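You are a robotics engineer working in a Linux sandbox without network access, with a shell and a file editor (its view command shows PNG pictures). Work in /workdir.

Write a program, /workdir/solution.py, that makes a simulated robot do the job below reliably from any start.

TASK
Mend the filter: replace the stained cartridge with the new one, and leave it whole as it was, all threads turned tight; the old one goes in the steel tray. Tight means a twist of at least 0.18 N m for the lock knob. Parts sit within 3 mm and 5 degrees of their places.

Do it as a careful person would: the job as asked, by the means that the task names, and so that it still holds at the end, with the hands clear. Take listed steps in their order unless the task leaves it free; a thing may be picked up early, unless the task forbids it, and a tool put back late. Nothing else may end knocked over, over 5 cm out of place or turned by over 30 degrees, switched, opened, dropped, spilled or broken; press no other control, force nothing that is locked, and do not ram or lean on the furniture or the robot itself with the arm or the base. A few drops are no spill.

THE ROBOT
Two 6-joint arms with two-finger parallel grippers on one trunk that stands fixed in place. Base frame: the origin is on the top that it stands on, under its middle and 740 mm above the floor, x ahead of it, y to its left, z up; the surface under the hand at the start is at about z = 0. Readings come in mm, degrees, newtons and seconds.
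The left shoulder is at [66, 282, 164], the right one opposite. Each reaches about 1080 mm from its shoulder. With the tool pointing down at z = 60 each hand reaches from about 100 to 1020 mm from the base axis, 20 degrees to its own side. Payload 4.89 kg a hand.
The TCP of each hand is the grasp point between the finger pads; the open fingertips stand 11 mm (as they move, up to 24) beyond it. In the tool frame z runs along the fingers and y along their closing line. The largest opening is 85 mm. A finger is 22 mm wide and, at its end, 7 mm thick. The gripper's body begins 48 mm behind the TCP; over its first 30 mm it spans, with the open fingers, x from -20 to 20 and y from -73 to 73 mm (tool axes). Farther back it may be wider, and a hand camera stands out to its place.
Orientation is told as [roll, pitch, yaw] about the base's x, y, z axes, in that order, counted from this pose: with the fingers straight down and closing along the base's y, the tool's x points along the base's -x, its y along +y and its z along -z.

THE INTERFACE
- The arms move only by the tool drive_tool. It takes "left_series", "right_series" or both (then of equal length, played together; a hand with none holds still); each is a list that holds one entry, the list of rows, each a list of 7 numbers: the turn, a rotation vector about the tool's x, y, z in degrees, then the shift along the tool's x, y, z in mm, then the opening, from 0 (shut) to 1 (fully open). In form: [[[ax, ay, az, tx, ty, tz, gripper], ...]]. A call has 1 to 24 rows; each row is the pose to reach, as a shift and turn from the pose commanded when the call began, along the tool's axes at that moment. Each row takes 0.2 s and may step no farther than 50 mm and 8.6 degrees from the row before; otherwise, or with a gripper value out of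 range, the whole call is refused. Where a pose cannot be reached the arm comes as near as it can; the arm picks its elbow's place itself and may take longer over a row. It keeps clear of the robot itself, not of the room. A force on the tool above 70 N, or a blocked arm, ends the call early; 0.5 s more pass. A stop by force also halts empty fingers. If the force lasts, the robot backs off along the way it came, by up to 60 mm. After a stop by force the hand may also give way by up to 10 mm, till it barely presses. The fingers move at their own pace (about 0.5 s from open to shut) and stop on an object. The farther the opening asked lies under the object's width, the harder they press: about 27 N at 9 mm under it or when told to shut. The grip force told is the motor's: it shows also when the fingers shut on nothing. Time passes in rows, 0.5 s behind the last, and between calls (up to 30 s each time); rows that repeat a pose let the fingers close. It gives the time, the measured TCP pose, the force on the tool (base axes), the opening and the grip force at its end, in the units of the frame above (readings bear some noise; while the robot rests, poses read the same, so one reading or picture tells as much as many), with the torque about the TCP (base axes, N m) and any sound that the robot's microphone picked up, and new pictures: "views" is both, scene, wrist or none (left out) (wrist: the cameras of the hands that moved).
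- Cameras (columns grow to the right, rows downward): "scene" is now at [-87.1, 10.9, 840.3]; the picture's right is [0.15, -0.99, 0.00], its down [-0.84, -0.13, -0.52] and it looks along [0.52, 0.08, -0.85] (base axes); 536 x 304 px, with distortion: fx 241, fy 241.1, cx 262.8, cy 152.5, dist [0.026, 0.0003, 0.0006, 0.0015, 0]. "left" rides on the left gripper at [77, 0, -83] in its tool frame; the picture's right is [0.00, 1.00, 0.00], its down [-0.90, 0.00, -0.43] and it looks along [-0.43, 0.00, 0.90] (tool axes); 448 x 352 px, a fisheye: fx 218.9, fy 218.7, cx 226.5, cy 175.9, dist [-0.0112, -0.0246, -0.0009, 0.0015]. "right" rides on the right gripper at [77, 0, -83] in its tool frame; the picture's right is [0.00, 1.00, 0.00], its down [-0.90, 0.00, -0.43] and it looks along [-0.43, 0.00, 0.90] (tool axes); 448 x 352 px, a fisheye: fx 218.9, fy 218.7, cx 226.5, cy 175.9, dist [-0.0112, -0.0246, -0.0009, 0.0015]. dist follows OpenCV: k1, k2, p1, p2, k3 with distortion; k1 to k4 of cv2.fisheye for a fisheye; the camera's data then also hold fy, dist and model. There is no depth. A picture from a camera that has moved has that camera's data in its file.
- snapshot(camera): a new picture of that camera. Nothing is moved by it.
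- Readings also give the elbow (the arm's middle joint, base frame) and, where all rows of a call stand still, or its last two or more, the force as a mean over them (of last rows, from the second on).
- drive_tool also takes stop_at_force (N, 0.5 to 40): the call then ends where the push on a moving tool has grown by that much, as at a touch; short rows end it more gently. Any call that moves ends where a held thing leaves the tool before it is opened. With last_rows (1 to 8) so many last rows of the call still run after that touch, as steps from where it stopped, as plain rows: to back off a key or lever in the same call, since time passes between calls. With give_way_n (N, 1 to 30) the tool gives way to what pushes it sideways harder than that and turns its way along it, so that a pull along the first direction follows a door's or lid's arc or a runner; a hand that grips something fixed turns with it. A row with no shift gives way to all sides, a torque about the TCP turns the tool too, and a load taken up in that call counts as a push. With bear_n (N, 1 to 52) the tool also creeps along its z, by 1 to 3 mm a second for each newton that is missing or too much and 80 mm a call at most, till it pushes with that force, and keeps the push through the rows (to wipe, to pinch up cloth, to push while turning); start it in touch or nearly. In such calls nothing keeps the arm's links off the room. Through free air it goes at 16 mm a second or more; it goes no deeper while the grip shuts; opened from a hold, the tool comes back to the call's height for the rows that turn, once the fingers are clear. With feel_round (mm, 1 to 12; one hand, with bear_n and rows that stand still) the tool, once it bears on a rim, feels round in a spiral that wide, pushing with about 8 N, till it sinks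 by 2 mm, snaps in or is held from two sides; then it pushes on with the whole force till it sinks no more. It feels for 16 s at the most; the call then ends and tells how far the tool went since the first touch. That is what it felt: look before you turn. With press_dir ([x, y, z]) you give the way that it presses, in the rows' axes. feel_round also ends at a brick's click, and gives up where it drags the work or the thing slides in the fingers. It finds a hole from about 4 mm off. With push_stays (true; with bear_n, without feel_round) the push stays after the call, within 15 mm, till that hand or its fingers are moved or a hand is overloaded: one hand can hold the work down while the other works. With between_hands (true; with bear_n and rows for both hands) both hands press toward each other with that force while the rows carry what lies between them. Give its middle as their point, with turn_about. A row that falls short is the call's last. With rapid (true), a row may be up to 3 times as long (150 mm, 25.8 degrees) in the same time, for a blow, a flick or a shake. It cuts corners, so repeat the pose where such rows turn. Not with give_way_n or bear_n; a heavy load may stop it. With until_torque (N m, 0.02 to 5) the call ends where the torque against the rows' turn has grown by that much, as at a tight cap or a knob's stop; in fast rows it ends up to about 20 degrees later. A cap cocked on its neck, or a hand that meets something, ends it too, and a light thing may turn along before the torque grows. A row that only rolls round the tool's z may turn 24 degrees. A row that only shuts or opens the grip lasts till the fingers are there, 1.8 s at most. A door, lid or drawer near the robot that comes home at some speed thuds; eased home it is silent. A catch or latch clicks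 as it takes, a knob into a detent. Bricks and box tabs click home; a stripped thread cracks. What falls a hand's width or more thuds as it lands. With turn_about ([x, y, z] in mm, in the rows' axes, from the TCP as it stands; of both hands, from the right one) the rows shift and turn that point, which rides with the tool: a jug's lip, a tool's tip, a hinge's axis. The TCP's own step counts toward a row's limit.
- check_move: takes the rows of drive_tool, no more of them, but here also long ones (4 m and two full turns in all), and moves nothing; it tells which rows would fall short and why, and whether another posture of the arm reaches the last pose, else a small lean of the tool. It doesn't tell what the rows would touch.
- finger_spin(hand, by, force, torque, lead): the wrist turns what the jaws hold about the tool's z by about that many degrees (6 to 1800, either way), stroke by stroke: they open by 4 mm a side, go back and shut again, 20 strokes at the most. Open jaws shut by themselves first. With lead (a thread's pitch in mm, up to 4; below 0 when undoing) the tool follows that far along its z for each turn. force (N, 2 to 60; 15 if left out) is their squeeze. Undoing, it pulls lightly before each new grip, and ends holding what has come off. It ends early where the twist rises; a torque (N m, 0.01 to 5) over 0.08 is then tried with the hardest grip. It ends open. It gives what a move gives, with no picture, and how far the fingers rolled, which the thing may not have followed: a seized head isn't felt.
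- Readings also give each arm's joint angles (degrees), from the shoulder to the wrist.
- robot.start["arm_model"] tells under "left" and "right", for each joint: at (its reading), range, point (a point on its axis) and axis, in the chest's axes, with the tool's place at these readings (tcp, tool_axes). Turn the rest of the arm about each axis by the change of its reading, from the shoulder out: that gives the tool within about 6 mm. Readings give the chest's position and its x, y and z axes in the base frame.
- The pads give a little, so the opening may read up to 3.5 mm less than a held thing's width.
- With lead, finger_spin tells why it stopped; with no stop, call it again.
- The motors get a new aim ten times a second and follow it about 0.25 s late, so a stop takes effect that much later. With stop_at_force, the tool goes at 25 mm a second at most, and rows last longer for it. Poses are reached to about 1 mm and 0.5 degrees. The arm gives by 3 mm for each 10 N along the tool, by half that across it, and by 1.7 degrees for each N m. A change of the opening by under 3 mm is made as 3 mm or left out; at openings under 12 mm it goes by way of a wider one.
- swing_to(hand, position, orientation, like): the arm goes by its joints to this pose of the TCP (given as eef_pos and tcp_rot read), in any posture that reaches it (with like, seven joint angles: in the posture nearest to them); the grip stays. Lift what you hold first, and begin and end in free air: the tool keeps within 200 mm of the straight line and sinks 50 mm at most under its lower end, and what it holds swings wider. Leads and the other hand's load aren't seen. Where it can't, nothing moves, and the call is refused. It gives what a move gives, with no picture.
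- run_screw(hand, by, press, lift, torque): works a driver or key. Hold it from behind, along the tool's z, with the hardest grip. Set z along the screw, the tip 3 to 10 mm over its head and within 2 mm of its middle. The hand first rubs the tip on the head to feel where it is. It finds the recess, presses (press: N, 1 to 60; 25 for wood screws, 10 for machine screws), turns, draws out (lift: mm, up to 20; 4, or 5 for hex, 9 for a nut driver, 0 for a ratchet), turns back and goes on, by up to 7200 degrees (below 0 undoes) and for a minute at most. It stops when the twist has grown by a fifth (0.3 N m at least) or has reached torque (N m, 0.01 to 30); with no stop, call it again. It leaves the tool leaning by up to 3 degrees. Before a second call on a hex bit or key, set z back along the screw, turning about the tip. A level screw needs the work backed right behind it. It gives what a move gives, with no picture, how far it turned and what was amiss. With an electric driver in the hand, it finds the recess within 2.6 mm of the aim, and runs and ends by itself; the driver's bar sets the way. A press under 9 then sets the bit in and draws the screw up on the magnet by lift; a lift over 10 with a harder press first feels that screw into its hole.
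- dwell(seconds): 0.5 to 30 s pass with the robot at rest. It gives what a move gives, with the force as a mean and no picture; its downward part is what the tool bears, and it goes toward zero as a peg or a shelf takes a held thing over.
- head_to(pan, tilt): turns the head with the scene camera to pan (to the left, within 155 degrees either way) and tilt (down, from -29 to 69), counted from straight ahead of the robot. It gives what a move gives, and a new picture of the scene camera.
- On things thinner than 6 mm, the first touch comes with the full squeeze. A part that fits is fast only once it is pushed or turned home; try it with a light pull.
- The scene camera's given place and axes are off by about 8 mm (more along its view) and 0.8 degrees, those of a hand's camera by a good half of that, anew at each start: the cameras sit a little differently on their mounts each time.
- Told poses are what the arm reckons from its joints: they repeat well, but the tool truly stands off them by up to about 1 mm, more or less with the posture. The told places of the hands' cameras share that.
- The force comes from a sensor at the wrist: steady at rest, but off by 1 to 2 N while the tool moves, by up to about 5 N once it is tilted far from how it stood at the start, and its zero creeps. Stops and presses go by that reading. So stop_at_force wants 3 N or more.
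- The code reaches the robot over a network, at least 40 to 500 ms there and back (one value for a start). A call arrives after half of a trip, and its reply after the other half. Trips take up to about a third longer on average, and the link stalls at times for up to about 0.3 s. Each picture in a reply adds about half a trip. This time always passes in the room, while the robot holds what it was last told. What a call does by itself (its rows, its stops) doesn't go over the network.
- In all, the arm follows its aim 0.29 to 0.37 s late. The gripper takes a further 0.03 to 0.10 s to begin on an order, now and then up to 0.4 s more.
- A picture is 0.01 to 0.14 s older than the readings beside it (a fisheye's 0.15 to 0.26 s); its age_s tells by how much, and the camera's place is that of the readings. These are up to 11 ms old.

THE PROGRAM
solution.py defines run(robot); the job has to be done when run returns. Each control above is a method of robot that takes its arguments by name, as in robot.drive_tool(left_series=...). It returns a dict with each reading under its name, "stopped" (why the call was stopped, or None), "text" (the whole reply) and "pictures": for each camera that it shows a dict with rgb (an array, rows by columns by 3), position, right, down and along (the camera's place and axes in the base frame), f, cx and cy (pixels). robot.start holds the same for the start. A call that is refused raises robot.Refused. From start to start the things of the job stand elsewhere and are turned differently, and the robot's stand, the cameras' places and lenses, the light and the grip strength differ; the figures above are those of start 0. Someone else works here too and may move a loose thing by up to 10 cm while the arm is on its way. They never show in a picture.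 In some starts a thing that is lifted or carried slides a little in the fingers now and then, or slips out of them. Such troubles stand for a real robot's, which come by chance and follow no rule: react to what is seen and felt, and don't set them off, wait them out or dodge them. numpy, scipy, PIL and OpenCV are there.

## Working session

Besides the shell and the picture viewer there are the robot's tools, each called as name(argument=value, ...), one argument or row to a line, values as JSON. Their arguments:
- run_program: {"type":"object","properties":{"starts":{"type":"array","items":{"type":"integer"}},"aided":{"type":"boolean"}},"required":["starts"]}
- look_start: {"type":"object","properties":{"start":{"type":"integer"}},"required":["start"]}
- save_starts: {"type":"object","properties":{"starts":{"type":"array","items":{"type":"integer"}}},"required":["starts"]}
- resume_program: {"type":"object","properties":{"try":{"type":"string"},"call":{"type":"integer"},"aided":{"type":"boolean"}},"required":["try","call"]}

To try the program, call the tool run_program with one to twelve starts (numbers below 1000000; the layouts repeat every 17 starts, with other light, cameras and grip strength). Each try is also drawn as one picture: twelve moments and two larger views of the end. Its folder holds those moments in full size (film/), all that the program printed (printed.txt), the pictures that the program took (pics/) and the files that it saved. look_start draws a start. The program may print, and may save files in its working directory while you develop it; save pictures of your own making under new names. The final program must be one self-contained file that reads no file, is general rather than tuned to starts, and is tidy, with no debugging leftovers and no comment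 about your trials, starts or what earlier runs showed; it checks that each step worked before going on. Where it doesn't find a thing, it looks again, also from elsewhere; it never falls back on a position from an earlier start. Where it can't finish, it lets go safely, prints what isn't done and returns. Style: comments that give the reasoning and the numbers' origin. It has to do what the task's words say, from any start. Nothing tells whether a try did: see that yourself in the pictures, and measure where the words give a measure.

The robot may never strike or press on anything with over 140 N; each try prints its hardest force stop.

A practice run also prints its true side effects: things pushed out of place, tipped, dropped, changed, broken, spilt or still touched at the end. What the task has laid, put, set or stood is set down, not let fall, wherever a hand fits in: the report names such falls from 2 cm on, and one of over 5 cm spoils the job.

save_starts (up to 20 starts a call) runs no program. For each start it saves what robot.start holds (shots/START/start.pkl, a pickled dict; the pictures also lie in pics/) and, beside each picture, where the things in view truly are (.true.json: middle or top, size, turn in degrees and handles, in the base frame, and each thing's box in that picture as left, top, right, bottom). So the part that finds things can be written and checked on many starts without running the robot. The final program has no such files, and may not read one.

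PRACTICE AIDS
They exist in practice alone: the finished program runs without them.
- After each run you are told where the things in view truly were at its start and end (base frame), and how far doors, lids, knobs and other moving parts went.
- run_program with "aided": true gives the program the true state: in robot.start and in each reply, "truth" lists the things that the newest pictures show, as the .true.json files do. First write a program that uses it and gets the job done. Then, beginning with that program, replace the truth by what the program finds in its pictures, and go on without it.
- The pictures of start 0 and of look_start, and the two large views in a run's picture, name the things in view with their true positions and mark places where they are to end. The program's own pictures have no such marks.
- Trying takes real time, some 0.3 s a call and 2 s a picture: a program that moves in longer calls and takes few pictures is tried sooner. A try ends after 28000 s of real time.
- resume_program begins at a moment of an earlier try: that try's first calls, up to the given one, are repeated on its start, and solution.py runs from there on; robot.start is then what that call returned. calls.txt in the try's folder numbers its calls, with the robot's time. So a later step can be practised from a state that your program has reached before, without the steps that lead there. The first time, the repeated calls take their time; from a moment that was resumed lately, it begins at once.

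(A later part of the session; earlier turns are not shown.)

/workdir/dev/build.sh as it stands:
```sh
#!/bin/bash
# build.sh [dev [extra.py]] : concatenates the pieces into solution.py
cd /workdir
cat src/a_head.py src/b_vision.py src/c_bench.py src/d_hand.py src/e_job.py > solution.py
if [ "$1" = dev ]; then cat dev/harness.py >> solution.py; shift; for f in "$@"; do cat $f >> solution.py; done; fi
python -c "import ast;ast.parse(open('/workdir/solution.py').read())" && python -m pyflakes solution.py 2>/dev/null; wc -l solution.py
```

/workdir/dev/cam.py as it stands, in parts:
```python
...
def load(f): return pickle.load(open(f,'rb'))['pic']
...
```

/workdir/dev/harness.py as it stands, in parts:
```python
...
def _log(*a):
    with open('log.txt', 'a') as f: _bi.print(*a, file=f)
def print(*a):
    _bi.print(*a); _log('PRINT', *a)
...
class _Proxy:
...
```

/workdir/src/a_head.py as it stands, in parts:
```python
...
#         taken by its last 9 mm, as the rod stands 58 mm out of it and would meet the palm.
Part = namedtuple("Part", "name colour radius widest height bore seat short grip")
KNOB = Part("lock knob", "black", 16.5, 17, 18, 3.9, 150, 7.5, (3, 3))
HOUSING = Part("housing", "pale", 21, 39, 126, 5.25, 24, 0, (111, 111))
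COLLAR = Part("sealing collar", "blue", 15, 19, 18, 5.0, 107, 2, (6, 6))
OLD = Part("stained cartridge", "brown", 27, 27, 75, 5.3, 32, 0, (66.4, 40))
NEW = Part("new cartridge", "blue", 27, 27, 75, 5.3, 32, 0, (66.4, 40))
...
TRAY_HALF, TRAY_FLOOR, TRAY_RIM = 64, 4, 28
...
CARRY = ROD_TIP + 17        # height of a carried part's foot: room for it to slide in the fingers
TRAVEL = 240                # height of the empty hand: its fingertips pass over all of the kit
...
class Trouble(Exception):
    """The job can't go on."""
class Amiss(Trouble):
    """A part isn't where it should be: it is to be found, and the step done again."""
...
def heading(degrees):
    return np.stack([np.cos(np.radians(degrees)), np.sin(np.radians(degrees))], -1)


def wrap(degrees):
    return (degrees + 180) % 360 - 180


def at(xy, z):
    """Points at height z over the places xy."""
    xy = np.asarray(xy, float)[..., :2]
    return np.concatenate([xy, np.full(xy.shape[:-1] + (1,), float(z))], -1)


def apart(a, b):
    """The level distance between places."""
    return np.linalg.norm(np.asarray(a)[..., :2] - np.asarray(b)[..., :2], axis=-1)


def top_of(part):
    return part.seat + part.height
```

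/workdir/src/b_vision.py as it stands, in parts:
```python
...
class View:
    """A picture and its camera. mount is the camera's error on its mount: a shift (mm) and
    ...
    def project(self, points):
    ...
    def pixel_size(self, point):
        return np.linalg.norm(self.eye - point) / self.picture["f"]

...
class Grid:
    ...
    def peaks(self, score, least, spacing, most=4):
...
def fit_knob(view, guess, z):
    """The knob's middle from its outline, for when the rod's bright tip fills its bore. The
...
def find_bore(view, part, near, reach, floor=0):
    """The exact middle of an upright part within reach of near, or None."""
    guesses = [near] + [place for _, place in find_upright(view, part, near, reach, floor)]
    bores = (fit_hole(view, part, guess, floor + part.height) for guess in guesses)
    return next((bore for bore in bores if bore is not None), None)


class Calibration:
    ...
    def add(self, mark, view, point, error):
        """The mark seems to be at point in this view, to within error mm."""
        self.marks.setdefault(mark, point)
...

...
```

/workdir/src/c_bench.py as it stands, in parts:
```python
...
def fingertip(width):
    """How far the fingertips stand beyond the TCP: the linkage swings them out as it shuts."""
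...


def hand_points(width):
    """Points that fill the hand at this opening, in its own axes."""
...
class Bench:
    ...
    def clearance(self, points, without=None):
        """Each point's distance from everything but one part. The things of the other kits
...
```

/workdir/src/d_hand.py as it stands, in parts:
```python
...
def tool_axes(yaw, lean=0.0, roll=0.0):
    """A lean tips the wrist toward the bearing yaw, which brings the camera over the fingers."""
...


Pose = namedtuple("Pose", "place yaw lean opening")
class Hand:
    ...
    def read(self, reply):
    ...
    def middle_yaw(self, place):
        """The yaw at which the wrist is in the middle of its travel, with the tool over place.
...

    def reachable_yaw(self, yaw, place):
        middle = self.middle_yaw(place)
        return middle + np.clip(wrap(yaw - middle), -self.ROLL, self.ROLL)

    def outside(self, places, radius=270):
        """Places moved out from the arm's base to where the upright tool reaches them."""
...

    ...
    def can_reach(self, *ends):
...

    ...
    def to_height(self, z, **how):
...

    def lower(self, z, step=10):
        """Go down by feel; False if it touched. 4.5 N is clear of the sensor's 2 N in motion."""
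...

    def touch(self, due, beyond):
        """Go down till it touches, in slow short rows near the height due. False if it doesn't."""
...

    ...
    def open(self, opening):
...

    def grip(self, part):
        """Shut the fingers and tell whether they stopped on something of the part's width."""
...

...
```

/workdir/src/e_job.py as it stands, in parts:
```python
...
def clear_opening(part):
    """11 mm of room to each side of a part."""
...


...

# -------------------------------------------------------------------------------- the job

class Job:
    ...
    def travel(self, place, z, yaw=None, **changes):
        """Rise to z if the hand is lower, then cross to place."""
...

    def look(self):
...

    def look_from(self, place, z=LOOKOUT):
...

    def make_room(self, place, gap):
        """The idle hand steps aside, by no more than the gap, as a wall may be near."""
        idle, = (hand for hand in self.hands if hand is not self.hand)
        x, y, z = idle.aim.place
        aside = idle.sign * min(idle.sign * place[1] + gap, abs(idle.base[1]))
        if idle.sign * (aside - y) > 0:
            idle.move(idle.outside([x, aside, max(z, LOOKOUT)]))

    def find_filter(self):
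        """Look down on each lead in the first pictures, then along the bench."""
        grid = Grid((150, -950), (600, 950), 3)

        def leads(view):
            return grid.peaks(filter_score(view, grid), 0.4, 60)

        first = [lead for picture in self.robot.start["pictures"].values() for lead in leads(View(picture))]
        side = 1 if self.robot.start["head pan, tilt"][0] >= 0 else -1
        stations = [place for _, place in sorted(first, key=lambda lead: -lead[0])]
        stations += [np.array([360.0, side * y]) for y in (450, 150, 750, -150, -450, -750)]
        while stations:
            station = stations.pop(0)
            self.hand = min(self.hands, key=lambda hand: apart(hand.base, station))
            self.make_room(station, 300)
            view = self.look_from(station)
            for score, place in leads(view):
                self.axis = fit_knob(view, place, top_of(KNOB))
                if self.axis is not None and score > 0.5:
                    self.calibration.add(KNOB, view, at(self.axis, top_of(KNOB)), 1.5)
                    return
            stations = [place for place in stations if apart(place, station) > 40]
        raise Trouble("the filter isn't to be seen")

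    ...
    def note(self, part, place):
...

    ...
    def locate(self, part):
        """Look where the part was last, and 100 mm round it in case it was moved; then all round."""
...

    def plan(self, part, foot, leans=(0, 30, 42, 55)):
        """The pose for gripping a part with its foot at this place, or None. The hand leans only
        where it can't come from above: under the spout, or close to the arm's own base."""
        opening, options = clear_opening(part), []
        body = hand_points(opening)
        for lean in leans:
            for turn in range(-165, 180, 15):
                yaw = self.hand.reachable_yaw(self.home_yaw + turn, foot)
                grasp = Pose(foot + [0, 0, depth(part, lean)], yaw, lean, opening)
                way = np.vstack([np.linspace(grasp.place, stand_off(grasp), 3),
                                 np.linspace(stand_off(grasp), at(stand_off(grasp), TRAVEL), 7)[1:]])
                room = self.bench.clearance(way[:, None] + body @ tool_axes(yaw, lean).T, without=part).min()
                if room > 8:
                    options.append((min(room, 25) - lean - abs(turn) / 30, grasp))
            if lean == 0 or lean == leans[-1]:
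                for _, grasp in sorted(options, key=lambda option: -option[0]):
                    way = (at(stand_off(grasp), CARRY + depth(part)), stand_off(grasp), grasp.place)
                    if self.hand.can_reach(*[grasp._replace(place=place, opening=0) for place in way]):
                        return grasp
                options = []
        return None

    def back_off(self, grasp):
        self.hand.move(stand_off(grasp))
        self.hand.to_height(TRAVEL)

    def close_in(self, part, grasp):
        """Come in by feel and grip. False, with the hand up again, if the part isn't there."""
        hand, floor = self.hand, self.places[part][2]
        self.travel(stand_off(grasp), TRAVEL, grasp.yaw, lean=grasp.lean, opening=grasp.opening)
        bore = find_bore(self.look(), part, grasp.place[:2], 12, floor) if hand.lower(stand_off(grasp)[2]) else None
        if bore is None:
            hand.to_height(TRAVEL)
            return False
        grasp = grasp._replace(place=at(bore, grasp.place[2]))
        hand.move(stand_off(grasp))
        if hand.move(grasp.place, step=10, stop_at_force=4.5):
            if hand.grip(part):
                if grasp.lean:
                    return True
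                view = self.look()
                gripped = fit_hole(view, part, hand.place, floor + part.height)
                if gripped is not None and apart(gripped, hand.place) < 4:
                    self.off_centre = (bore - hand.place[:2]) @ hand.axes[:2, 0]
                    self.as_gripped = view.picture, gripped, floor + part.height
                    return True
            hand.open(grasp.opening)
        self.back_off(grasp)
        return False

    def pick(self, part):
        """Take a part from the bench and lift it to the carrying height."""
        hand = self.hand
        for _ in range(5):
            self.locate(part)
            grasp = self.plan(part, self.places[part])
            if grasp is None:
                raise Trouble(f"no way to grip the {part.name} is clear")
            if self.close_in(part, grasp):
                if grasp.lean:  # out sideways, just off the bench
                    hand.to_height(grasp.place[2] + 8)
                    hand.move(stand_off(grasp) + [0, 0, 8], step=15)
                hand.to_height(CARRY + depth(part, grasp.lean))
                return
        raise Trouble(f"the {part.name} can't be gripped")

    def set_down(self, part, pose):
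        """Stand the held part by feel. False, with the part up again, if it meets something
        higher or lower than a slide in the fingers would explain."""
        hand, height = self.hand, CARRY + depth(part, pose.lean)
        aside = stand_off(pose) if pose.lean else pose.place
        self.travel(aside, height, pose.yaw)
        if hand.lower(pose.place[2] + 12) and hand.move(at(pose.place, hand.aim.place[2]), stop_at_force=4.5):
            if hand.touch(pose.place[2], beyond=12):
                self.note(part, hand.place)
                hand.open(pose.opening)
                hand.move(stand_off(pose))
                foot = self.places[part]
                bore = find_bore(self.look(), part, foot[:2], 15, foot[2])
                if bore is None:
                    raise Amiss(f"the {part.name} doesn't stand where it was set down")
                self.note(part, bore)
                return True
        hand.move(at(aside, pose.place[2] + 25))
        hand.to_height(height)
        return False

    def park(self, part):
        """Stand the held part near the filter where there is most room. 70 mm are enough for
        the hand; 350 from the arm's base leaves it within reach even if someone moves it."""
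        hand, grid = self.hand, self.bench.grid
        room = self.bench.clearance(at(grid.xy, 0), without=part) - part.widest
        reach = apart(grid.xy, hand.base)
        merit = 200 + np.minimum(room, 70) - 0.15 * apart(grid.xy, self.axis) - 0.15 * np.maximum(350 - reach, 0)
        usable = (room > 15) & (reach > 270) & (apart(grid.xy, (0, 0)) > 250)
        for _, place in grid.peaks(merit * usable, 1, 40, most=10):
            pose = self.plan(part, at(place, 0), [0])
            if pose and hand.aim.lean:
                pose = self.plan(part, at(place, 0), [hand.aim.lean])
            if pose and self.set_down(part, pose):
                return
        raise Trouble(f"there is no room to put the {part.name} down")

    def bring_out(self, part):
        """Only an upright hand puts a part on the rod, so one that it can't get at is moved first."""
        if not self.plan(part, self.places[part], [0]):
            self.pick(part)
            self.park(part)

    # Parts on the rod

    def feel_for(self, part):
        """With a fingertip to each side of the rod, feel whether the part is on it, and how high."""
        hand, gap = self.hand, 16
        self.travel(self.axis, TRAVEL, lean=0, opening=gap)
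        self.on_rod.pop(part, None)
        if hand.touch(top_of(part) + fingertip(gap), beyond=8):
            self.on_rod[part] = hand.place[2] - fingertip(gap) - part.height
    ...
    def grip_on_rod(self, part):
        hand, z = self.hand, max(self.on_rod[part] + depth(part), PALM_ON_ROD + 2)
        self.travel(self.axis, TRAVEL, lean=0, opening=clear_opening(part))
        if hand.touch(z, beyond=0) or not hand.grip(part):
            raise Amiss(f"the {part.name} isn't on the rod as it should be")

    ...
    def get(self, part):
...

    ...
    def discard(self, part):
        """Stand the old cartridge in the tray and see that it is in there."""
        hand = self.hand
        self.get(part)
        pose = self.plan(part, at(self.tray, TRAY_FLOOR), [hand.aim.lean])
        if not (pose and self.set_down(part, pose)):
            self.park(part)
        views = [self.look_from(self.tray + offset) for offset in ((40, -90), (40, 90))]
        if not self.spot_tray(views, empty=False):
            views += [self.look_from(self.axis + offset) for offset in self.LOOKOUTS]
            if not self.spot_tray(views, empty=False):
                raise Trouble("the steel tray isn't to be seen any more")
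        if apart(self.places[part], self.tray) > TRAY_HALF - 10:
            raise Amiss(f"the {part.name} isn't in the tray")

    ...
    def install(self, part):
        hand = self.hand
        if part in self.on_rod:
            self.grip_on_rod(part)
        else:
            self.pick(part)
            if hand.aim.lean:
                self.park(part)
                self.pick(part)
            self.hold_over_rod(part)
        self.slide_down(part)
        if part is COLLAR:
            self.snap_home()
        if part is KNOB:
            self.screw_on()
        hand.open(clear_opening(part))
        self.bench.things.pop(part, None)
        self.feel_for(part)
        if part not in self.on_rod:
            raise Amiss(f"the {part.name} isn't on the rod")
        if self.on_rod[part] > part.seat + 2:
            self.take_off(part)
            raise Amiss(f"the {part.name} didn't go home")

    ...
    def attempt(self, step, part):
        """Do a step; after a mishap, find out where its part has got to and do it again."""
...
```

```bash
cd /workdir; cp -r src src_021; python - <<'E'
p='src/e_job.py'; s=open(p).read()
old=s[:s.index("# -------------------------------------------------------------------------------- the job")]
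new='''

def grasp_at(point, part, yaw, lean):
    """The pose that brings the fingertips to point, or their lower corner if the hand leans.
    A finger is 22 wide; the opening leaves 11 mm of room to each side of the part."""
    across, _, along = tool_axes(yaw, lean).T
    place = point - fingertip(2 * part.radius) * along + 11 * np.sign(lean) * across
    return Pose(place, yaw, lean, min(2 * part.radius + 22, 85))


def grasp_standing(part, foot=np.zeros(3), yaw=0, lean=0):
    return grasp_at(foot + [0, 0, part.grip[1 if lean else 0]], part, yaw, lean)


def depth(part, lean=0):
    """The TCP's height over the foot of a part in its grip."""
    return grasp_standing(part, lean=lean).place[2]


def stand_off(grasp):
    """Where the hand takes its last look at a part, the fingers still clear of it: over it or,
    leaning, beside it."""
    return grasp.place + (at(70 * heading(grasp.yaw), 0) if grasp.lean else [0, 0, 36])


'''
s=s.replace(old,new)
s=s.replace("clear_opening(part))\n        if hand.touch","grasp_standing(part).opening)\n        if hand.touch").replace("hand.open(clear_opening(part))","hand.open(grasp_standing(part).opening)")
old=s[s.index("    def plan(self"):s.index("    def back_off")]
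new='''    def choose(self, part, poses, entry):
        """The best of these poses that the hand has room for and can reach, or None. It comes
        straight down to the entry of a pose, and on from there."""
        hand, options = self.hand, []
        body = hand_points(poses[0].opening)
        for pose in poses:
            pose = pose._replace(yaw=hand.reachable_yaw(pose.yaw, pose.place, 180))
            way = np.vstack([np.linspace(pose.place, entry(pose), 3),
                             np.linspace(entry(pose), at(entry(pose), TRAVEL), 7)[1:]])
            room = self.bench.clearance(way[:, None] + body @ tool_axes(pose.yaw, pose.lean).T, without=part).min()
            if room > 8 and abs(pose.yaw - hand.middle_yaw(pose.place)) < hand.ROLL:
                options.append((min(room, 25) - abs(pose.lean) - abs(wrap(pose.yaw - self.home_yaw)) / 30, pose))
        for _, pose in sorted(options, key=lambda option: -option[0]):
            way = (at(entry(pose), CARRY + depth(part)), entry(pose), pose.place)
            if hand.can_reach(*[pose._replace(place=place, opening=0) for place in way]):
                return pose
        return None

    def plan(self, part, foot, *leans):
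        """The pose for gripping a part that stands with its foot at this place, or None."""
        yaws = self.home_yaw + np.arange(0, 360, 15)
        return self.choose(part, [grasp_standing(part, foot, yaw, lean) for lean in leans for yaw in yaws], stand_off)

'''
s=s.replace(old,new)
s=s.replace("""        hand, floor = self.hand, self.places[part][2]
        self.travel(stand_off(grasp), TRAVEL, grasp.yaw, lean=grasp.lean, opening=grasp.opening)
        bore = find_bore(self.look(), part, grasp.place[:2], 12, floor) if hand.lower(stand_off(grasp)[2]) else None
""","""        hand, near, floor = self.hand, self.places[part][:2], self.places[part][2]
        self.travel(stand_off(grasp), TRAVEL, grasp.yaw, lean=grasp.lean, opening=grasp.opening)
        bore = find_bore(self.look(), part, near, 12, floor) if hand.lower(stand_off(grasp)[2]) else None
""")
s=s.replace("grasp = grasp._replace(place=at(bore, grasp.place[2]))","grasp = grasp_standing(part, at(bore, floor), grasp.yaw, grasp.lean)")
s=s.replace("""        \"\"\"Take a part from the bench and lift it to the carrying height.\"\"\"
""","""        \"\"\"Take a part from the bench and lift it to the carrying height. The hand leans only
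        where it can't come from above: under the spout, or close to the arm's own base.\"\"\"
""")
s=s.replace("grasp = self.plan(part, self.places[part])\n","grasp = self.plan(part, self.places[part], 0) or self.plan(part, self.places[part], 30, 42, 55)\n")
s=s.replace("self.note(part, hand.place)\n","self.note(part, hand.place - grasp_standing(part, yaw=pose.yaw, lean=pose.lean).place)\n")
old=s[s.index("    def park(self"):s.index("    # Parts on the rod")]
new='''    def free_places(self, part):
        """Places near the filter with room for a part, the best first. 70 mm are enough for the
        hand; 350 from the arm's base leaves it within reach even if someone moves it."""
        grid = self.bench.grid
        room = self.bench.clearance(at(grid.xy, 0), without=part) - part.widest
        reach = apart(grid.xy, self.hand.base)
        merit = 200 + np.minimum(room, 70) - 0.15 * (apart(grid.xy, self.axis) + np.maximum(350 - reach, 0))
        usable = (room > 15) & (reach > 270) & (apart(grid.xy, (0, 0)) > 250)  # clear of the arm's base and the trunk
        return [at(place, 0) for _, place in grid.peaks(merit * usable, 1, 40, most=10)]

    def park(self, part):
        lean = self.hand.aim.lean
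        for place in self.free_places(part):
            pose = self.plan(part, place, 0)
            if pose and lean:
                pose = self.plan(part, place, lean)
            if pose and self.set_down(part, pose):
                return
        raise Trouble(f"there is no room to put the {part.name} down")

    def bring_out(self, part):
        """Only an upright hand puts a part on the rod, so one that it can't get at is moved first."""
        if not self.plan(part, self.places[part], 0):
            self.pick(part)
            self.park(part)

    def quarter_turn(self, part, middle, top):
        """Turn a part by 90 degrees about the fingers' closing line and set it down on free bench:
        one that lies, its top toward top, comes to stand; one on its head comes to lie. The hand
        leans one way to grip it and the other way to set it down, by 40 at most with the camera
        on the low side."""
        hand, lies = self.hand, abs(top[2]) < 0.7
        girth = part._replace(radius=part.girth)
        hold = middle + top * max(part.height / 2 - 35, 0) * lies  # within 35 of an end, for the palm's sake
        hold[2] = max(hold[2] - 14, 3)
        bearings = [np.degrees(np.arctan2(top[1], top[0]))] if lies else range(0, 360, 15)
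        grasp = self.choose(part, [grasp_at(hold, girth, bearing + turn, lean) for bearing in bearings
                                   for turn, lean in ((0, 50), (0, 60), (180, -40), (180, -30))], lambda pose: pose.place)
        if grasp is None:
            raise Trouble(f"no way to grip the fallen {part.name} is clear")
        self.travel(grasp.place, TRAVEL, grasp.yaw, lean=grasp.lean, opening=grasp.opening)
        if not (hand.lower(grasp.place[2]) and hand.grip(girth)):
            raise Amiss(f"the fallen {part.name} isn't between the fingers")
        hand.to_height(CARRY + depth(part), step=20)
        lean = grasp.lean - 90 * np.sign(grasp.lean)
        for place in self.free_places(part):
            point = place + [0, 0, max(part.height - 49, 3)]
            pose = self.choose(part, [grasp_at(point, girth, yaw, lean) for yaw in range(0, 360, 15)], lambda pose: pose.place)
            if pose:
                self.travel(pose.place, hand.aim.place[2], pose.yaw, lean=lean)
                hand.touch(pose.place[2] + 8, beyond=24)
                hand.open(pose.opening)
                hand.to_height(TRAVEL, step=20)
                self.note(part, place)
                return
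        raise Trouble(f"there is no room to put the {part.name} down")

'''
s=s.replace(old,new)
s=s.replace("at(self.tray, TRAY_FLOOR), [hand.aim.lean])","at(self.tray, TRAY_FLOOR), hand.aim.lean)")
# the hand that serves the filter
old=s[s.index("        while stations:"):s.index('        raise Trouble("the filter isn')]
new='''        while stations:
            station = stations.pop(0)
            stations = [place for place in stations if apart(place, station) > 40]
            self.hand = self.nearer_hand(station)
            self.make_room(station, 300)
            view = self.look_from(station)
            for score, place in leads(view):
                self.axis = fit_knob(view, place, top_of(KNOB))
                if self.axis is not None and score > 0.5:
                    self.hand = self.nearer_hand(self.axis)
                    return
'''
s=s.replace(old,new)
s=s.replace('''    def make_room(self''','''    def nearer_hand(self, place):
        return min(self.hands, key=lambda hand: apart(hand.base, place))

    def make_room(self''')
open(p,'w').write(s)
p='src/d_hand.py'; s=open(p).read()
s=s.replace("""    def reachable_yaw(self, yaw, place):
        middle = self.middle_yaw(place)
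        return middle + np.clip(wrap(yaw - middle), -self.ROLL, self.ROLL)""","""    def reachable_yaw(self, yaw, place, most=ROLL):
        middle = self.middle_yaw(place)
        return middle + np.clip(wrap(yaw - middle), -most, most)""")
open(p,'w').write(s)
p='src/a_head.py'; s=open(p).read()
s=s.replace('"name colour radius widest height','"name colour radius girth widest height')
s=s.replace('"black", 16.5, 17,','"black", 16.5, 16.5, 17,').replace('"pale", 21, 39,','"pale", 21, 36, 39,').replace('"blue", 15, 19,','"blue", 15, 18, 19,').replace('27, 27, 75','27, 27, 27, 75')
open(p,'w').write(s)
E
grep -n "self.calibration.add" src/e_job.py; sed -n '/def survey/,/def spot_tray/p' src/e_job.py
```

```text
107:                    self.calibration.add(mark, view, at(place, z), error)
    def survey(self):
        """Find the filter's axis and spout, the tray, the new cartridge and the free bench."""
        self.find_filter()
        self.make_room(self.axis, 490)  # the parts stand up to 250 from the filter, and a wrist is wide
        self.travel(self.axis, top_of(KNOB) + 100)
        self.calibrate(KNOB, top_of(KNOB), lambda view: fit_knob(view, self.axis, top_of(KNOB)), 0.5)
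        self.axis = self.calibration.marks[KNOB][:2]
        views = []
        for offset in self.LOOKOUTS:
            views.append(self.look_from(self.axis + offset))
            if len(views) >= 6:
                self.home_yaw = spout_bearing(views, self.axis)
                self.bench = Bench(self.axis, self.home_yaw)
                if self.spot_tray(views) and self.spot(NEW, views, self.axis, 450):
                    self.bench.map_rest(views)
                    return
        raise Trouble("the steel tray or the new cartridge isn't to be seen")

    def spot_tray(self, views, empty=True):
```

```bash
cd /workdir; python - <<'E'
p='src/e_job.py'; s=open(p).read()
old=s[s.index("        while stations:"):s.index('        raise Trouble("the filter isn')]
new='''        while stations:
            station = stations.pop(0)
            stations = [place for place in stations if apart(place, station) > 40]
            self.hand = min(self.hands, key=lambda hand: apart(hand.base, station))
            self.make_room(station, 300)
            view = self.look_from(station)
            for score, place in leads(view):
                self.axis = fit_knob(view, place, top_of(KNOB)) if score > 0.5 else None
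                if self.axis is not None and apart(self.axis, station) < 60:
                    self.calibration.add(KNOB, view, at(self.axis, top_of(KNOB)), 1.5)
                    return
                if self.axis is not None:
                    stations.insert(0, self.axis)
'''
s=s.replace(old,new)
s=s.replace('''    def nearer_hand(self, place):
        return min(self.hands, key=lambda hand: apart(hand.base, place))

''','')
s=s.replace('''        hold = middle + top * max(part.height / 2 - 35, 0) * lies  # within 35 of an end, for the palm's sake
''','''        outward = max(part.height / 2 - 35, 0)  # within 35 of an end, the part keeps clear of the palm
        hold = middle + outward * (top if lies else -top)
''')
s=s.replace("point = place + [0, 0, max(part.height - 49, 3)]","point = at(place, max((part.height / 2 + outward if lies else part.girth) - 14, 3))")
s=s.replace("hand.touch(pose.place[2] + 8, beyond=24)","hand.touch(pose.place[2] + 6, beyond=20)")
open(p,'w').write(s)
E
cat > dev/x_fell.py <<'E'

_TRUTH = {}
_old_getattr = _Proxy.__getattr__
def _ga(s, name):
    fn = _old_getattr(s, name)
    def call(**k):
        r = fn(**k)
        for t in r.get('truth') or []:
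            if t['name'] in _NAMES: _TRUTH[t['name']] = t
        return r
    return call
_Proxy.__getattr__ = _ga
def _true(part): return next(t for n, t in _TRUTH.items() if n.endswith(part.name))
def _shoot(job, part, top):
    p = job.places[part]
    for off, z in (((0, 0), 330), ((60, 70), 260), ((40, 0), 170)):
        job.travel(job.hand.outside(p[:2] + off), TRAVEL, 0, lean=0, opening=85); job.hand.to_height(z); job.look()
        _log('   FALLEN', part.name, _true(part), 'top', top)
def run(robot):
    robot = _Proxy(robot); job = Job(robot)
    job.attempt(job.survey, None); job.attempt(job.bring_out, NEW)
    for part in (KNOB, HOUSING, COLLAR): job.attempt(job.remove, part)
    job.attempt(job.remove, OLD)
    for part, turns in ((KNOB, 4), (COLLAR, 4), (NEW, 2), (OLD, 2), (HOUSING, 2)):
        top = np.array([0, 0, 1.])   # the true top
        job.locate(part)
        try:
            for k in range(turns):
                mid = np.array(_true(part)['centre'], float)
                upright = abs(top[2]) > .7
                told = np.array([0, 0, -1.]) if upright else (top if k == turns - 1 else -top)
                keep = {}
                g0, o0 = job.hand.grip, job.hand.open
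                job.hand.grip = lambda p: (keep.update(a=job.hand.axes), g0(p))[1]
                job.hand.open = lambda w: (keep.update(b=job.hand.axes), o0(w))[1]
                try: job.quarter_turn(part, mid, told)
                finally: del job.hand.grip, job.hand.open
                top = keep['b'] @ keep['a'].T @ top
                _shoot(job, part, top)
                print(part.name, k, 'top', top, 'tilt', _true(part)['tilt'], _true(part)['centre'])
        except Trouble as e:
            print(part.name, 'TROUBLE', e); job.hand.open(85); job.hand.to_height(TRAVEL)
E
dev/build.sh dev dev/x_fell.py
```

```text
1251 solution.py
```

run_program(
  starts=[15,7],
  aided=true,
)

```text
start 15: the program ran to its end; ended at 782 s after 315 calls; force stops 0; side effects: none; picture: runs/022_start15/film.png
truly, at the start (base frame, mm): new cartridge middle [351.0, -66.0, 38.0], turned -72.0 degrees; filter housing middle [355.0, 70.0, 87.0], turned -90.0 degrees; lock knob middle [355.0, 70.0, 159.0], turned -90.0 degrees; stained cartridge middle [355.0, 70.0, 70.0], turned -90.0 degrees; filter scrap top [318.0, 220.0, 4.0], turned -80.0 degrees; leaflet middle [566.0, 171.0, 133.0], turned -88.0 degrees; enamel dish middle [415.0, -305.0, 25.0], turned -90.0 degrees; cup peg middle [385.0, 600.0, 48.0], turned 90.0 degrees; cucumber piece middle [306.0, -305.0, 21.0], turned -90.0 degrees
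truly, at the end (base frame, mm): new cartridge middle [355.0, 424.0, 27.0], turned 167.0 degrees; filter housing middle [209.0, -140.0, 63.0], turned -90.0 degrees; sealing collar middle [415.0, -145.0, 9.0], turned -87.0 degrees; lock knob middle [287.0, -46.0, 9.0], turned -96.0 degrees; stained cartridge middle [234.0, 88.0, 38.0], turned -59.0 degrees; filter scrap top [318.0, 220.0, 4.0], turned -80.0 degrees; cucumber piece middle [244.0, -305.0, 21.0], turned -90.0 degrees; cucumber piece middle [306.0, -305.0, 21.0], turned -90.0 degrees; bamboo board middle [275.0, -305.0, 5.0], turned -90.0 degrees; enamel dish middle [415.0, -305.0, 25.0], turned -90.0 degrees; press frame middle [395.0, -520.0, 62.0], turned -90.0 degrees; leaflet middle [614.0, -520.0, 133.0], turned -90.0 degrees; yoke bar middle [260.0, -520.0, 8.0], turned -90.0 degrees; steel tray middle [318.0, 220.0, 14.0], turned -80.0 degrees
lock knob 0 top [-0.97 -0.26 -0.  ] tilt 90 [184.0, 179.0, 16.0]
lock knob 1 top [ 0.01 -0.01 -1.  ] tilt 180 [231.0, -32.0, 9.0]
lock knob 2 top [ 0.87 -0.5   0.  ] tilt 180 [287.0, -46.0, 9.0]
lock knob TROUBLE no way to grip the fallen lock knob is clear
sealing collar TROUBLE the fallen sealing collar isn't between the fingers
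new cartridge TROUBLE the new cartridge slipped out of the fingers
stained cartridge 0 top [-0.71 -0.71 -0.01] tilt 90 [238.0, 93.0, 26.0]
stained cartridge 1 top [-0.01  0.01  1.  ] tilt 0 [234.0, 88.0, 38.0]
housing TROUBLE the fallen housing isn't between the fingers

start 7: the program ran to its end; ended at 452 s after 227 calls; force stops 0; side effects: none; picture: runs/022_start7/film.png
truly, at the start (base frame, mm): new cartridge middle [299.0, 299.0, 38.0], turned -179.0 degrees; filter housing middle [305.0, 470.0, 87.0], turned -90.0 degrees; sealing collar middle [305.0, 470.0, 116.0], turned -90.0 degrees; lock knob middle [305.0, 470.0, 159.0], turned -90.0 degrees; stained cartridge middle [305.0, 470.0, 70.0], turned -90.0 degrees; filter scrap top [250.0, 659.0, 4.0], turned -92.0 degrees; chopstick cup middle [180.0, 1070.0, 40.0], turned -90.0 degrees; cup peg middle [270.0, 1075.0, 48.0], turned 90.0 degrees; cup peg middle [335.0, 1075.0, 48.0], turned 90.0 degrees; cup peg middle [270.0, 1000.0, 48.0], turned 90.0 degrees; enamel dish middle [365.0, 95.0, 25.0], turned -90.0 degrees; cup divider middle [150.0, 985.0, 47.0], turned -90.0 degrees; scourer dish middle [80.0, 1075.0, 14.0], turned 90.0 degrees; leaflet middle [564.0, -120.0, 133.0], turned -90.0 degrees; cup peg middle [335.0, 1000.0, 48.0], turned 90.0 degrees; cucumber piece middle [256.0, 95.0, 21.0], turned -90.0 degrees
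truly, at the end (base frame, mm): new cartridge middle [294.0, 264.0, 38.0], turned -171.0 degrees; filter housing middle [115.0, 804.0, 63.0], turned -90.0 degrees; sealing collar middle [99.0, 687.0, 16.0], turned -127.0 degrees; lock knob middle [174.0, 742.0, 16.0], turned 28.0 degrees; stained cartridge middle [349.0, 354.0, 38.0], turned -60.0 degrees; filter scrap top [250.0, 659.0, 4.0], turned -92.0 degrees; cup divider middle [150.0, 985.0, 47.0], turned -90.0 degrees; steel tray middle [250.0, 659.0, 14.0], turned -92.0 degrees; cup peg middle [270.0, 1000.0, 48.0], turned 90.0 degrees; chopstick cup middle [180.0, 1070.0, 40.0], turned -90.0 degrees; scourer dish middle [80.0, 1075.0, 14.0], turned 90.0 degrees; cup peg middle [335.0, 1000.0, 48.0], turned 90.0 degrees; leaflet middle [564.0, -120.0, 133.0], turned -90.0 degrees; cup peg middle [270.0, 1075.0, 48.0], turned 90.0 degrees; press frame middle [345.0, -120.0, 62.0], turned -90.0 degrees; enamel dish middle [365.0, 95.0, 25.0], turned -90.0 degrees
lock knob TROUBLE the lock knob slipped out of the fingers
sealing collar 0 top [ 1. -0. -0.] tilt 105 [99.0, 687.0, 16.0]
sealing collar TROUBLE no way to grip the fallen sealing collar is clear
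new cartridge TROUBLE there is no room to put the new cartridge down
stained cartridge TROUBLE no way to grip the fallen stained cartridge is clear
housing TROUBLE the fallen housing isn't between the fingers
```

```bash
cd /workdir; grep -E "quarter_turn|PRINT" runs/022_start15/log.txt | grep -v can_reach | sed -E 's/t=[0-9.]+ //; s/quarter_turn/q/; s/ M=[-0-9.]+//; s/stopped in row.*measured one/LEFT/' | cut -c1-175 | head -90
```

```text
 164 q/travel p=[247.2, -29.6, 239.9] r=[-0.2, -30.1, -14.8] F=[-0.2, -0.2, -0.2] w=55.2   
 165 q/lower p=[247.4, -29.7, 29.1] r=[-0.2, -30.2, -14.8] F=[-0.7, 0.0, 0.3] w=55.2   
 166 q/grip p=[247.4, -29.7, 29.0] r=[-0.2, -30.2, -14.8] F=[-0.6, -0.2, 0.6] w=34.0   
 167 q p=[247.2, -29.8, 208.0] r=[-0.2, -30.2, -14.8] F=[-1.0, -0.8, 0.3] w=34.0   HELD lock [1.8, -0.2, -20.0] tilt 1
 172 q/travel p=[164.2, 172.0, 208.1] r=[0.2, 59.8, -164.7] F=[-0.5, 0.0, 0.2] w=34.0   HELD lock [19.8, 5.0, -1.1] tilt 90
 173 q/touch/lower p=[165.1, 171.4, 33.9] r=[0.2, 59.8, -164.6] F=[-0.3, 0.2, 0.4] w=34.0   HELD lock [19.9, 5.6, -0.9] tilt 90
 174 q/touch/lower p=[165.1, 171.5, 21.1] r=[0.1, 59.8, -164.7] F=[-1.1, -0.4, 1.8] w=34.0 TOUCH  HELD lock [19.9, 4.5, -1.1] tilt 90
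 175 q/open p=[165.0, 171.4, 21.1] r=[0.2, 59.8, -164.6] F=[-0.6, -0.1, 1.0] w=55.6   
 176 q p=[164.9, 171.9, 240.0] r=[0.1, 59.7, -164.7] F=[-0.4, 0.2, -0.2] w=55.6   
PRINT lock knob 0 top [-0.97 -0.26 -0.  ] tilt 90 [184.0, 179.0, 16.0]
 187 q/travel p=[219.1, 175.8, 239.8] r=[0.0, 0.0, 0.1] F=[-0.9, -0.1, 0.3] w=85.2   
 188 q/travel p=[186.6, 179.3, 240.0] r=[-0.3, -30.1, -164.8] F=[0.4, 0.3, -0.2] w=55.2   
 189 q/lower p=[185.8, 178.8, 28.5] r=[-0.3, -30.2, -164.8] F=[0.2, 0.1, 0.6] w=55.2   
 190 q/grip p=[185.8, 178.8, 28.5] r=[-0.3, -30.1, -164.8] F=[0.4, 0.2, 0.9] w=33.6   
 191 q p=[185.7, 179.1, 208.2] r=[-0.3, -30.1, -164.8] F=[0.6, 0.4, -0.2] w=33.6   HELD lock [-1.7, -0.1, -12.2] tilt 90
 193 q/travel p=[236.4, -17.4, 208.5] r=[0.2, 60.0, 150.2] F=[-0.4, -0.1, 0.5] w=33.6   HELD lock [10.6, -6.6, -1.5] tilt 180
 194 q/touch/lower p=[236.4, -17.0, 33.7] r=[0.1, 60.1, 150.1] F=[0.1, -0.2, -0.2] w=33.6   HELD lock [10.6, -6.0, -1.7] tilt 180
 195 q/touch/lower p=[236.7, -17.0, 41.7] r=[0.4, 60.3, 150.4] F=[0.3, -0.2, -0.7] w=33.6 LEFT ['the left forearm leant on something, up to 74 N', 'hardest press of base, trun
 196 q/open p=[236.7, -17.0, 41.8] r=[0.4, 60.3, 150.4] F=[0.0, -0.1, -0.7] w=55.6  ['hardest press of base, trunk or arm so far: 73 N'] 
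 197 q p=[236.2, -16.0, 239.8] r=[0.4, 60.3, 150.3] F=[-1.0, -0.1, -0.2] w=55.6  ['hardest press of base, trunk or arm so far: 73 N'] 
PRINT lock knob 1 top [ 0.01 -0.01 -1.  ] tilt 180 [231.0, -32.0, 9.0]
 209 q/travel p=[289.0, -24.8, 239.9] r=[-0.3, 0.0, -0.1] F=[-0.1, -0.5, 0.0] w=85.2  ['hardest press of base, trunk or arm so far: 73 N'] 
 210 q/travel p=[229.6, -30.4, 240.4] r=[-0.2, -30.2, -29.9] F=[-0.9, -0.8, 0.2] w=55.2  ['hardest press of base, trunk or arm so far: 73 N'] 
 211 q/lower p=[230.0, -31.7, 28.2] r=[-0.2, -30.2, -29.9] F=[-0.5, -0.5, 0.0] w=55.2  ['hardest press of base, trunk or arm so far: 73 N'] 
 212 q/grip p=[230.0, -31.7, 28.2] r=[-0.2, -30.2, -29.9] F=[-0.5, -0.6, 0.5] w=33.6  ['hardest press of base, trunk or arm so far: 73 N'] 
 213 q p=[229.5, -30.9, 207.2] r=[-0.2, -30.2, -29.9] F=[-0.5, -0.5, -0.6] w=33.6  ['hardest press of base, trunk or arm so far: 73 N'] HELD lock [0.5, -1.1, -19.2] tilt 180
 215 q/travel p=[235.2, -18.2, 207.2] r=[0.2, 53.2, 164.2] F=[-0.5, -0.7, -0.4] w=33.6  ['hardest press of base, trunk or arm so far: 73 N'] HELD lock [18.8, -5.8, -2.2] tilt 
 216 q/travel p=[236.5, -17.4, 208.2] r=[0.2, 60.3, 150.2] F=[-0.5, -0.6, 0.2] w=33.6  ['hardest press of base, trunk or arm so far: 73 N'] HELD lock [16.5, -9.6, -0.2] tilt 8
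 217 q/touch/lower p=[236.4, -18.1, 34.0] r=[0.1, 60.3, 150.1] F=[0.3, -0.5, -0.1] w=33.6  ['hardest press of base, trunk or arm so far: 73 N'] HELD lock [17.6, -9.9, 0.0] til
 218 q/touch/lower p=[236.7, -18.6, 42.6] r=[0.4, 60.5, 150.3] F=[0.0, 0.1, -0.9] w=33.6 LEFT ['the left forearm leant on something, up to 72 N', 'hardest press of base, trunk
 219 q/open p=[236.7, -18.7, 42.8] r=[-0.1, 59.8, 150.4] F=[0.5, -0.1, -0.2] w=55.2  ['hardest press of base, trunk or arm so far: 73 N'] 
 220 q p=[237.0, -18.1, 239.8] r=[-0.1, 59.8, 150.4] F=[0.2, -0.1, 0.1] w=55.6  ['hardest press of base, trunk or arm so far: 73 N'] 
PRINT lock knob 2 top [ 0.87 -0.5   0.  ] tilt 180 [287.0, -46.0, 9.0]
PRINT lock knob TROUBLE no way to grip the fallen lock knob is clear
 237 q/travel p=[412.4, -145.9, 240.4] r=[0.1, -30.0, 30.1] F=[-0.9, -0.6, 0.4] w=58.4  ['hardest press of base, trunk or arm so far: 73 N'] 
 238 q/lower p=[412.6, -146.4, 27.8] r=[0.2, -30.0, 30.0] F=[-0.4, -0.3, 0.7] w=58.4  ['hardest press of base, trunk or arm so far: 73 N'] 
 239 q/grip p=[412.5, -146.1, 29.4] r=[0.0, -30.0, 30.1] F=[-0.6, -1.4, 3.3] w=29.6  ['hardest press of base, trunk or arm so far: 73 N'] 
PRINT sealing collar TROUBLE the fallen sealing collar isn't between the fingers
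 246 q/travel p=[350.7, -67.0, 240.1] r=[0.1, -30.1, 59.9] F=[-0.7, -0.1, 0.8] w=76.4  ['hardest press of base, trunk or arm so far: 73 N'] 
 247 q/lower p=[350.3, -66.8, 49.6] r=[0.2, -30.1, 59.9] F=[0.0, 0.1, 1.1] w=76.4  ['hardest press of base, trunk or arm so far: 73 N'] 
 248 q/grip p=[350.3, -66.9, 49.8] r=[0.1, -30.1, 60.0] F=[-0.6, 0.8, 0.7] w=52.4  ['hardest press of base, trunk or arm so far: 73 N'] 
 249 q p=[350.0, -66.3, 268.8] r=[0.2, -30.1, 59.9] F=[-0.3, -0.4, -0.6] w=52.4  ['hardest press of base, trunk or arm so far: 73 N'] HELD new [1.0, 1.3, -11.8] tilt 0
 253 q/travel p=[340.3, 383.5, 269.3] r=[0.2, 59.8, -104.8] F=[0.4, 0.9, 0.7] w=52.4  ['hardest press of base, trunk or arm so far: 73 N'] HELD new [3.7, 12.5, -1.3] tilt 90
 254 q/touch/lower p=[341.2, 383.8, 63.7] r=[0.7, 60.3, -104.3] F=[-2.4, 0.7, 9.1] w=39.2 LEFT ['hardest press of base, trunk or arm so far: 73 N'] HELD new [10.8, 41.2, -37.7
PRINT new cartridge TROUBLE the new cartridge slipped out of the fingers
 261 q/travel p=[235.2, 90.6, 239.4] r=[-0.1, -30.4, 15.2] F=[-0.9, -0.9, 0.7] w=76.0  ['hardest press of base, trunk or arm so far: 73 N'] 
 262 q/lower p=[235.5, 91.0, 50.0] r=[0.0, -30.5, 15.2] F=[-0.5, -0.9, 0.7] w=76.0  ['hardest press of base, trunk or arm so far: 73 N'] 
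 263 q/grip p=[235.5, 90.9, 50.2] r=[-0.1, -30.5, 15.2] F=[-0.6, -0.7, 0.9] w=52.0  ['hardest press of base, trunk or arm so far: 73 N'] 
 264 q p=[234.8, 91.2, 268.6] r=[-0.1, -30.5, 15.2] F=[-1.1, -0.6, -0.8] w=52.0  ['hardest press of base, trunk or arm so far: 73 N'] HELD stained [0.2, -0.2, -12.6] tilt 0
 266 q/travel p=[224.9, 81.3, 268.8] r=[0.5, 59.9, -134.6] F=[-0.4, -0.1, -0.4] w=52.0  ['hardest press of base, trunk or arm so far: 73 N'] HELD stained [11.1, 10.7, -0.8] ti
 267 q/touch/lower p=[226.3, 82.0, 42.8] r=[0.5, 59.9, -134.6] F=[-1.1, 0.7, 0.0] w=52.0  ['hardest press of base, trunk or arm so far: 73 N'] HELD stained [10.7, 11.0, -1.8] 
 268 q/touch/lower p=[226.5, 81.8, 27.9] r=[0.5, 60.2, -134.6] F=[0.0, 0.3, 0.5] w=52.0 TOUCH ['hardest press of base, trunk or arm so far: 73 N'] HELD stained [11.5, 11.2, -0
 269 q/open p=[226.5, 81.8, 27.9] r=[0.5, 60.2, -134.6] F=[-0.1, 0.5, 0.7] w=76.4  ['hardest press of base, trunk or arm so far: 73 N'] 
 270 q p=[224.9, 81.7, 240.3] r=[0.5, 60.1, -134.6] F=[-0.5, 0.6, 0.7] w=76.4  ['hardest press of base, trunk or arm so far: 73 N'] 
PRINT stained cartridge 0 top [-0.71 -0.71 -0.01] tilt 90 [238.0, 93.0, 26.0]
 281 q/travel p=[273.6, 90.3, 240.0] r=[-0.1, -0.4, -0.1] F=[-0.3, 0.0, -0.5] w=85.2  ['hardest press of base, trunk or arm so far: 73 N'] 
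 282 q/travel p=[236.1, 90.4, 240.0] r=[-0.6, -30.4, 45.1] F=[-0.1, -0.1, 0.4] w=76.4  ['hardest press of base, trunk or arm so far: 73 N'] 
 283 q/lower p=[237.0, 90.5, 35.3] r=[-0.4, -30.4, 45.0] F=[-0.7, -0.1, 0.7] w=76.4  ['hardest press of base, trunk or arm so far: 73 N'] 
 284 q/grip p=[237.0, 90.5, 35.3] r=[-0.4, -30.4, 45.0] F=[-0.3, -0.4, 1.0] w=52.0  ['hardest press of base, trunk or arm so far: 73 N'] 
 285 q p=[235.8, 91.3, 268.7] r=[-0.4, -30.4, 45.0] F=[-1.3, -0.5, -0.3] w=52.0  ['hardest press of base, trunk or arm so far: 73 N'] HELD stained [1.2, 1.7, -9.7] tilt 90
 291 q/travel p=[225.4, 82.2, 268.7] r=[0.5, 53.2, -120.7] F=[-0.2, 0.2, 0.0] w=52.0  ['hardest press of base, trunk or arm so far: 73 N'] HELD stained [4.6, 7.8, -2.7] tilt 6
 292 q/travel p=[224.8, 81.7, 268.7] r=[0.6, 60.4, -134.5] F=[-0.4, 0.1, -0.4] w=52.0  ['hardest press of base, trunk or arm so far: 73 N'] HELD stained [7.2, 6.3, -1.7] tilt 
 293 q/touch/lower p=[226.5, 82.2, 55.8] r=[0.6, 60.4, -134.5] F=[-0.1, 0.1, -0.7] w=52.0  ['hardest press of base, trunk or arm so far: 73 N'] HELD stained [6.5, 6.8, -1.8] t
 294 q/touch/lower p=[226.5, 81.7, 39.9] r=[0.7, 60.3, -134.4] F=[-0.6, -0.4, 1.0] w=52.0 TOUCH ['hardest press of base, trunk or arm so far: 73 N'] HELD stained [6.5, 6.3, -1
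 295 q/open p=[226.6, 81.8, 39.9] r=[0.6, 60.3, -134.4] F=[-0.4, -0.3, 1.1] w=76.8  ['hardest press of base, trunk or arm so far: 73 N'] 
 296 q p=[225.4, 81.9, 239.7] r=[0.7, 60.2, -134.4] F=[0.1, 0.3, 0.6] w=76.8  ['hardest press of base, trunk or arm so far: 73 N'] 
PRINT stained cartridge 1 top [-0.01  0.01  1.  ] tilt 0 [234.0, 88.0, 38.0]
 311 q/travel p=[210.6, -140.3, 240.3] r=[0.0, -30.3, -15.1] F=[-0.7, -0.6, 0.5] w=85.2  ['hardest press of base, trunk or arm so far: 73 N'] 
 312 q/lower p=[211.6, -140.2, 96.0] r=[0.1, -30.3, -15.2] F=[-0.8, -0.8, 1.0] w=85.2  ['hardest press of base, trunk or arm so far: 73 N'] 
 313 q/grip p=[211.3, -140.4, 96.3] r=[0.1, -30.4, -15.2] F=[-1.1, -0.3, 0.9] w=77.6  ['hardest press of base, trunk or arm so far: 73 N'] 
PRINT housing TROUBLE the fallen housing isn't between the fingers
```

```bash
cd /workdir; ls runs/022_start15/*.pkl | tail -22 | xargs -n1 basename | tr '\n' ' '; ls runs/022_start7/*.pkl | tail -9 | xargs -n1 basename | tr '\n' ' '; cat > dev/zoom.py <<'E'
import sys,pickle,numpy as np,cv2
from PIL import Image, ImageDraw
exec(''.join(open(f'/workdir/src/{n}.py').read() for n in ['a_head','b_vision']))
# zoom.py out name half cols pkls
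out,name,half,cols=sys.argv[1],sys.argv[2],int(sys.argv[3]),int(sys.argv[4]); ims=[]
for f in sys.argv[5:]:
    d=pickle.load(open(f,'rb')); T=[t for t in d['truth'] if name in t['name']]
    if not T: continue
    v=View(d['pic']); u=v.project(np.array(T[0]['centre'],float)); h=half/v.pixel_size(np.array(T[0]['centre'],float))
    im=Image.fromarray(d['pic']['rgb']).crop((int(u[0]-h),int(u[1]-h),int(u[0]+h),int(u[1]+h))).rotate(180).resize((230,230),Image.LANCZOS)
    ImageDraw.Draw(im).text((3,3),f.split('/')[-1][:2]+f" tilt {T[0]['tilt']}",fill=(255,0,0)); ims.append(im)
W=Image.new('RGB',(230*min(cols,len(ims)),230*((len(ims)+cols-1)//cols)))
for k,i in enumerate(ims): W.paste(i,(230*(k%cols),230*(k//cols)))
W.save(out)
E
```

```text
20_remove-park-set_down.pkl 21_remove-park-set_down.pkl 22_locate.pkl 23__shoot.pkl 24__shoot.pkl 25__shoot.pkl 26__shoot.pkl 27__shoot.pkl 28__shoot.pkl 29__shoot.pkl 30__shoot.pkl 31__shoot.pkl 32_locate.pkl 33_locate.pkl 34_locate.pkl 35__shoot.pkl 36__shoot.pkl 37__shoot.pkl 38__shoot.pkl 39__shoot.pkl 40__shoot.pkl 41_locate.pkl 19_remove-park-set_down.pkl 20_locate.pkl 21_locate.pkl 22__shoot.pkl 23__shoot.pkl 24__shoot.pkl 25_locate.pkl 26_locate.pkl 27_locate.pkl 
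```

```bash
cd /workdir; R=runs/022_start15; python dev/zoom.py /tmp/a.png knob 32 7 $R/{22,23,24,25,26,27,28}*.pkl; python dev/zoom.py /tmp/b.png collar 32 7 runs/022_start7/{21,22,23,24}*.pkl  $R/{17,18}*.pkl; python dev/zoom.py /tmp/c.png stained 65 7 $R/{35,36,37}*.pkl;  python dev/zoom.py /tmp/d.png "new" 65 7 $R/{34,35,36}*.pkl; python dev/zoom.py /tmp/e.png "housing" 95 7 runs/021_start10/16*.pkl; python - <<'E'
from PIL import Image
a,b,c,d,e=[Image.open(f'/tmp/{n}.png') for n in 'abcde']
W=Image.new('RGB',(1610,690)); W.paste(a,(0,0)); W.paste(b,(0,230)); W.paste(c,(0,460)); W.paste(d,(690,460)); W.paste(e,(1380,460)); W.save('/tmp/p.png')
import pickle,numpy as np
np.set_printoptions(precision=1,suppress=True)
s=pickle.load(open('/workdir/shots/0/start.pkl','rb'))
for h in ('left','right'):
    m=s['arm_model'][h]
    for k in m: print(h,k,np.array(m[k]).round(2).tolist())
E
```

```text
left at [-2.29, -10.15, 0.0, 87.39, 77.27, 89.99, -2.29]
left range [[-170.0, 170.0], [-95.0, 112.0], [0.0, 0.0], [2.0, 164.0], [-66.0, 273.0], [-170.0, 170.0], [-175.0, 175.0]]
left point [[60.0, 420.0, 0.0], [65.5, 282.1, 0.0], [65.5, 282.1, 0.0], [-14.5, 410.0, 418.4], [367.5, 425.3, 504.9], [372.6, 298.4, 504.9], [472.5, 302.4, 405.0]]
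left axis [[0.0, 0.0, -1.0], [-0.04, 1.0, 0.0], [0.0, 0.0, 0.0], [-0.04, 1.0, 0.0], [0.04, -1.0, 0.0], [1.0, 0.04, 0.0], [-0.0, 0.0, 1.0]]Traceback (most recent call last):
  File "<stdin>", line 9, in <module>
numpy._core._exceptions._UFuncOutputCastingError: Cannot cast ufunc 'multiply' output from dtype('float64') to dtype('bool') with casting rule 'same_kind'
```

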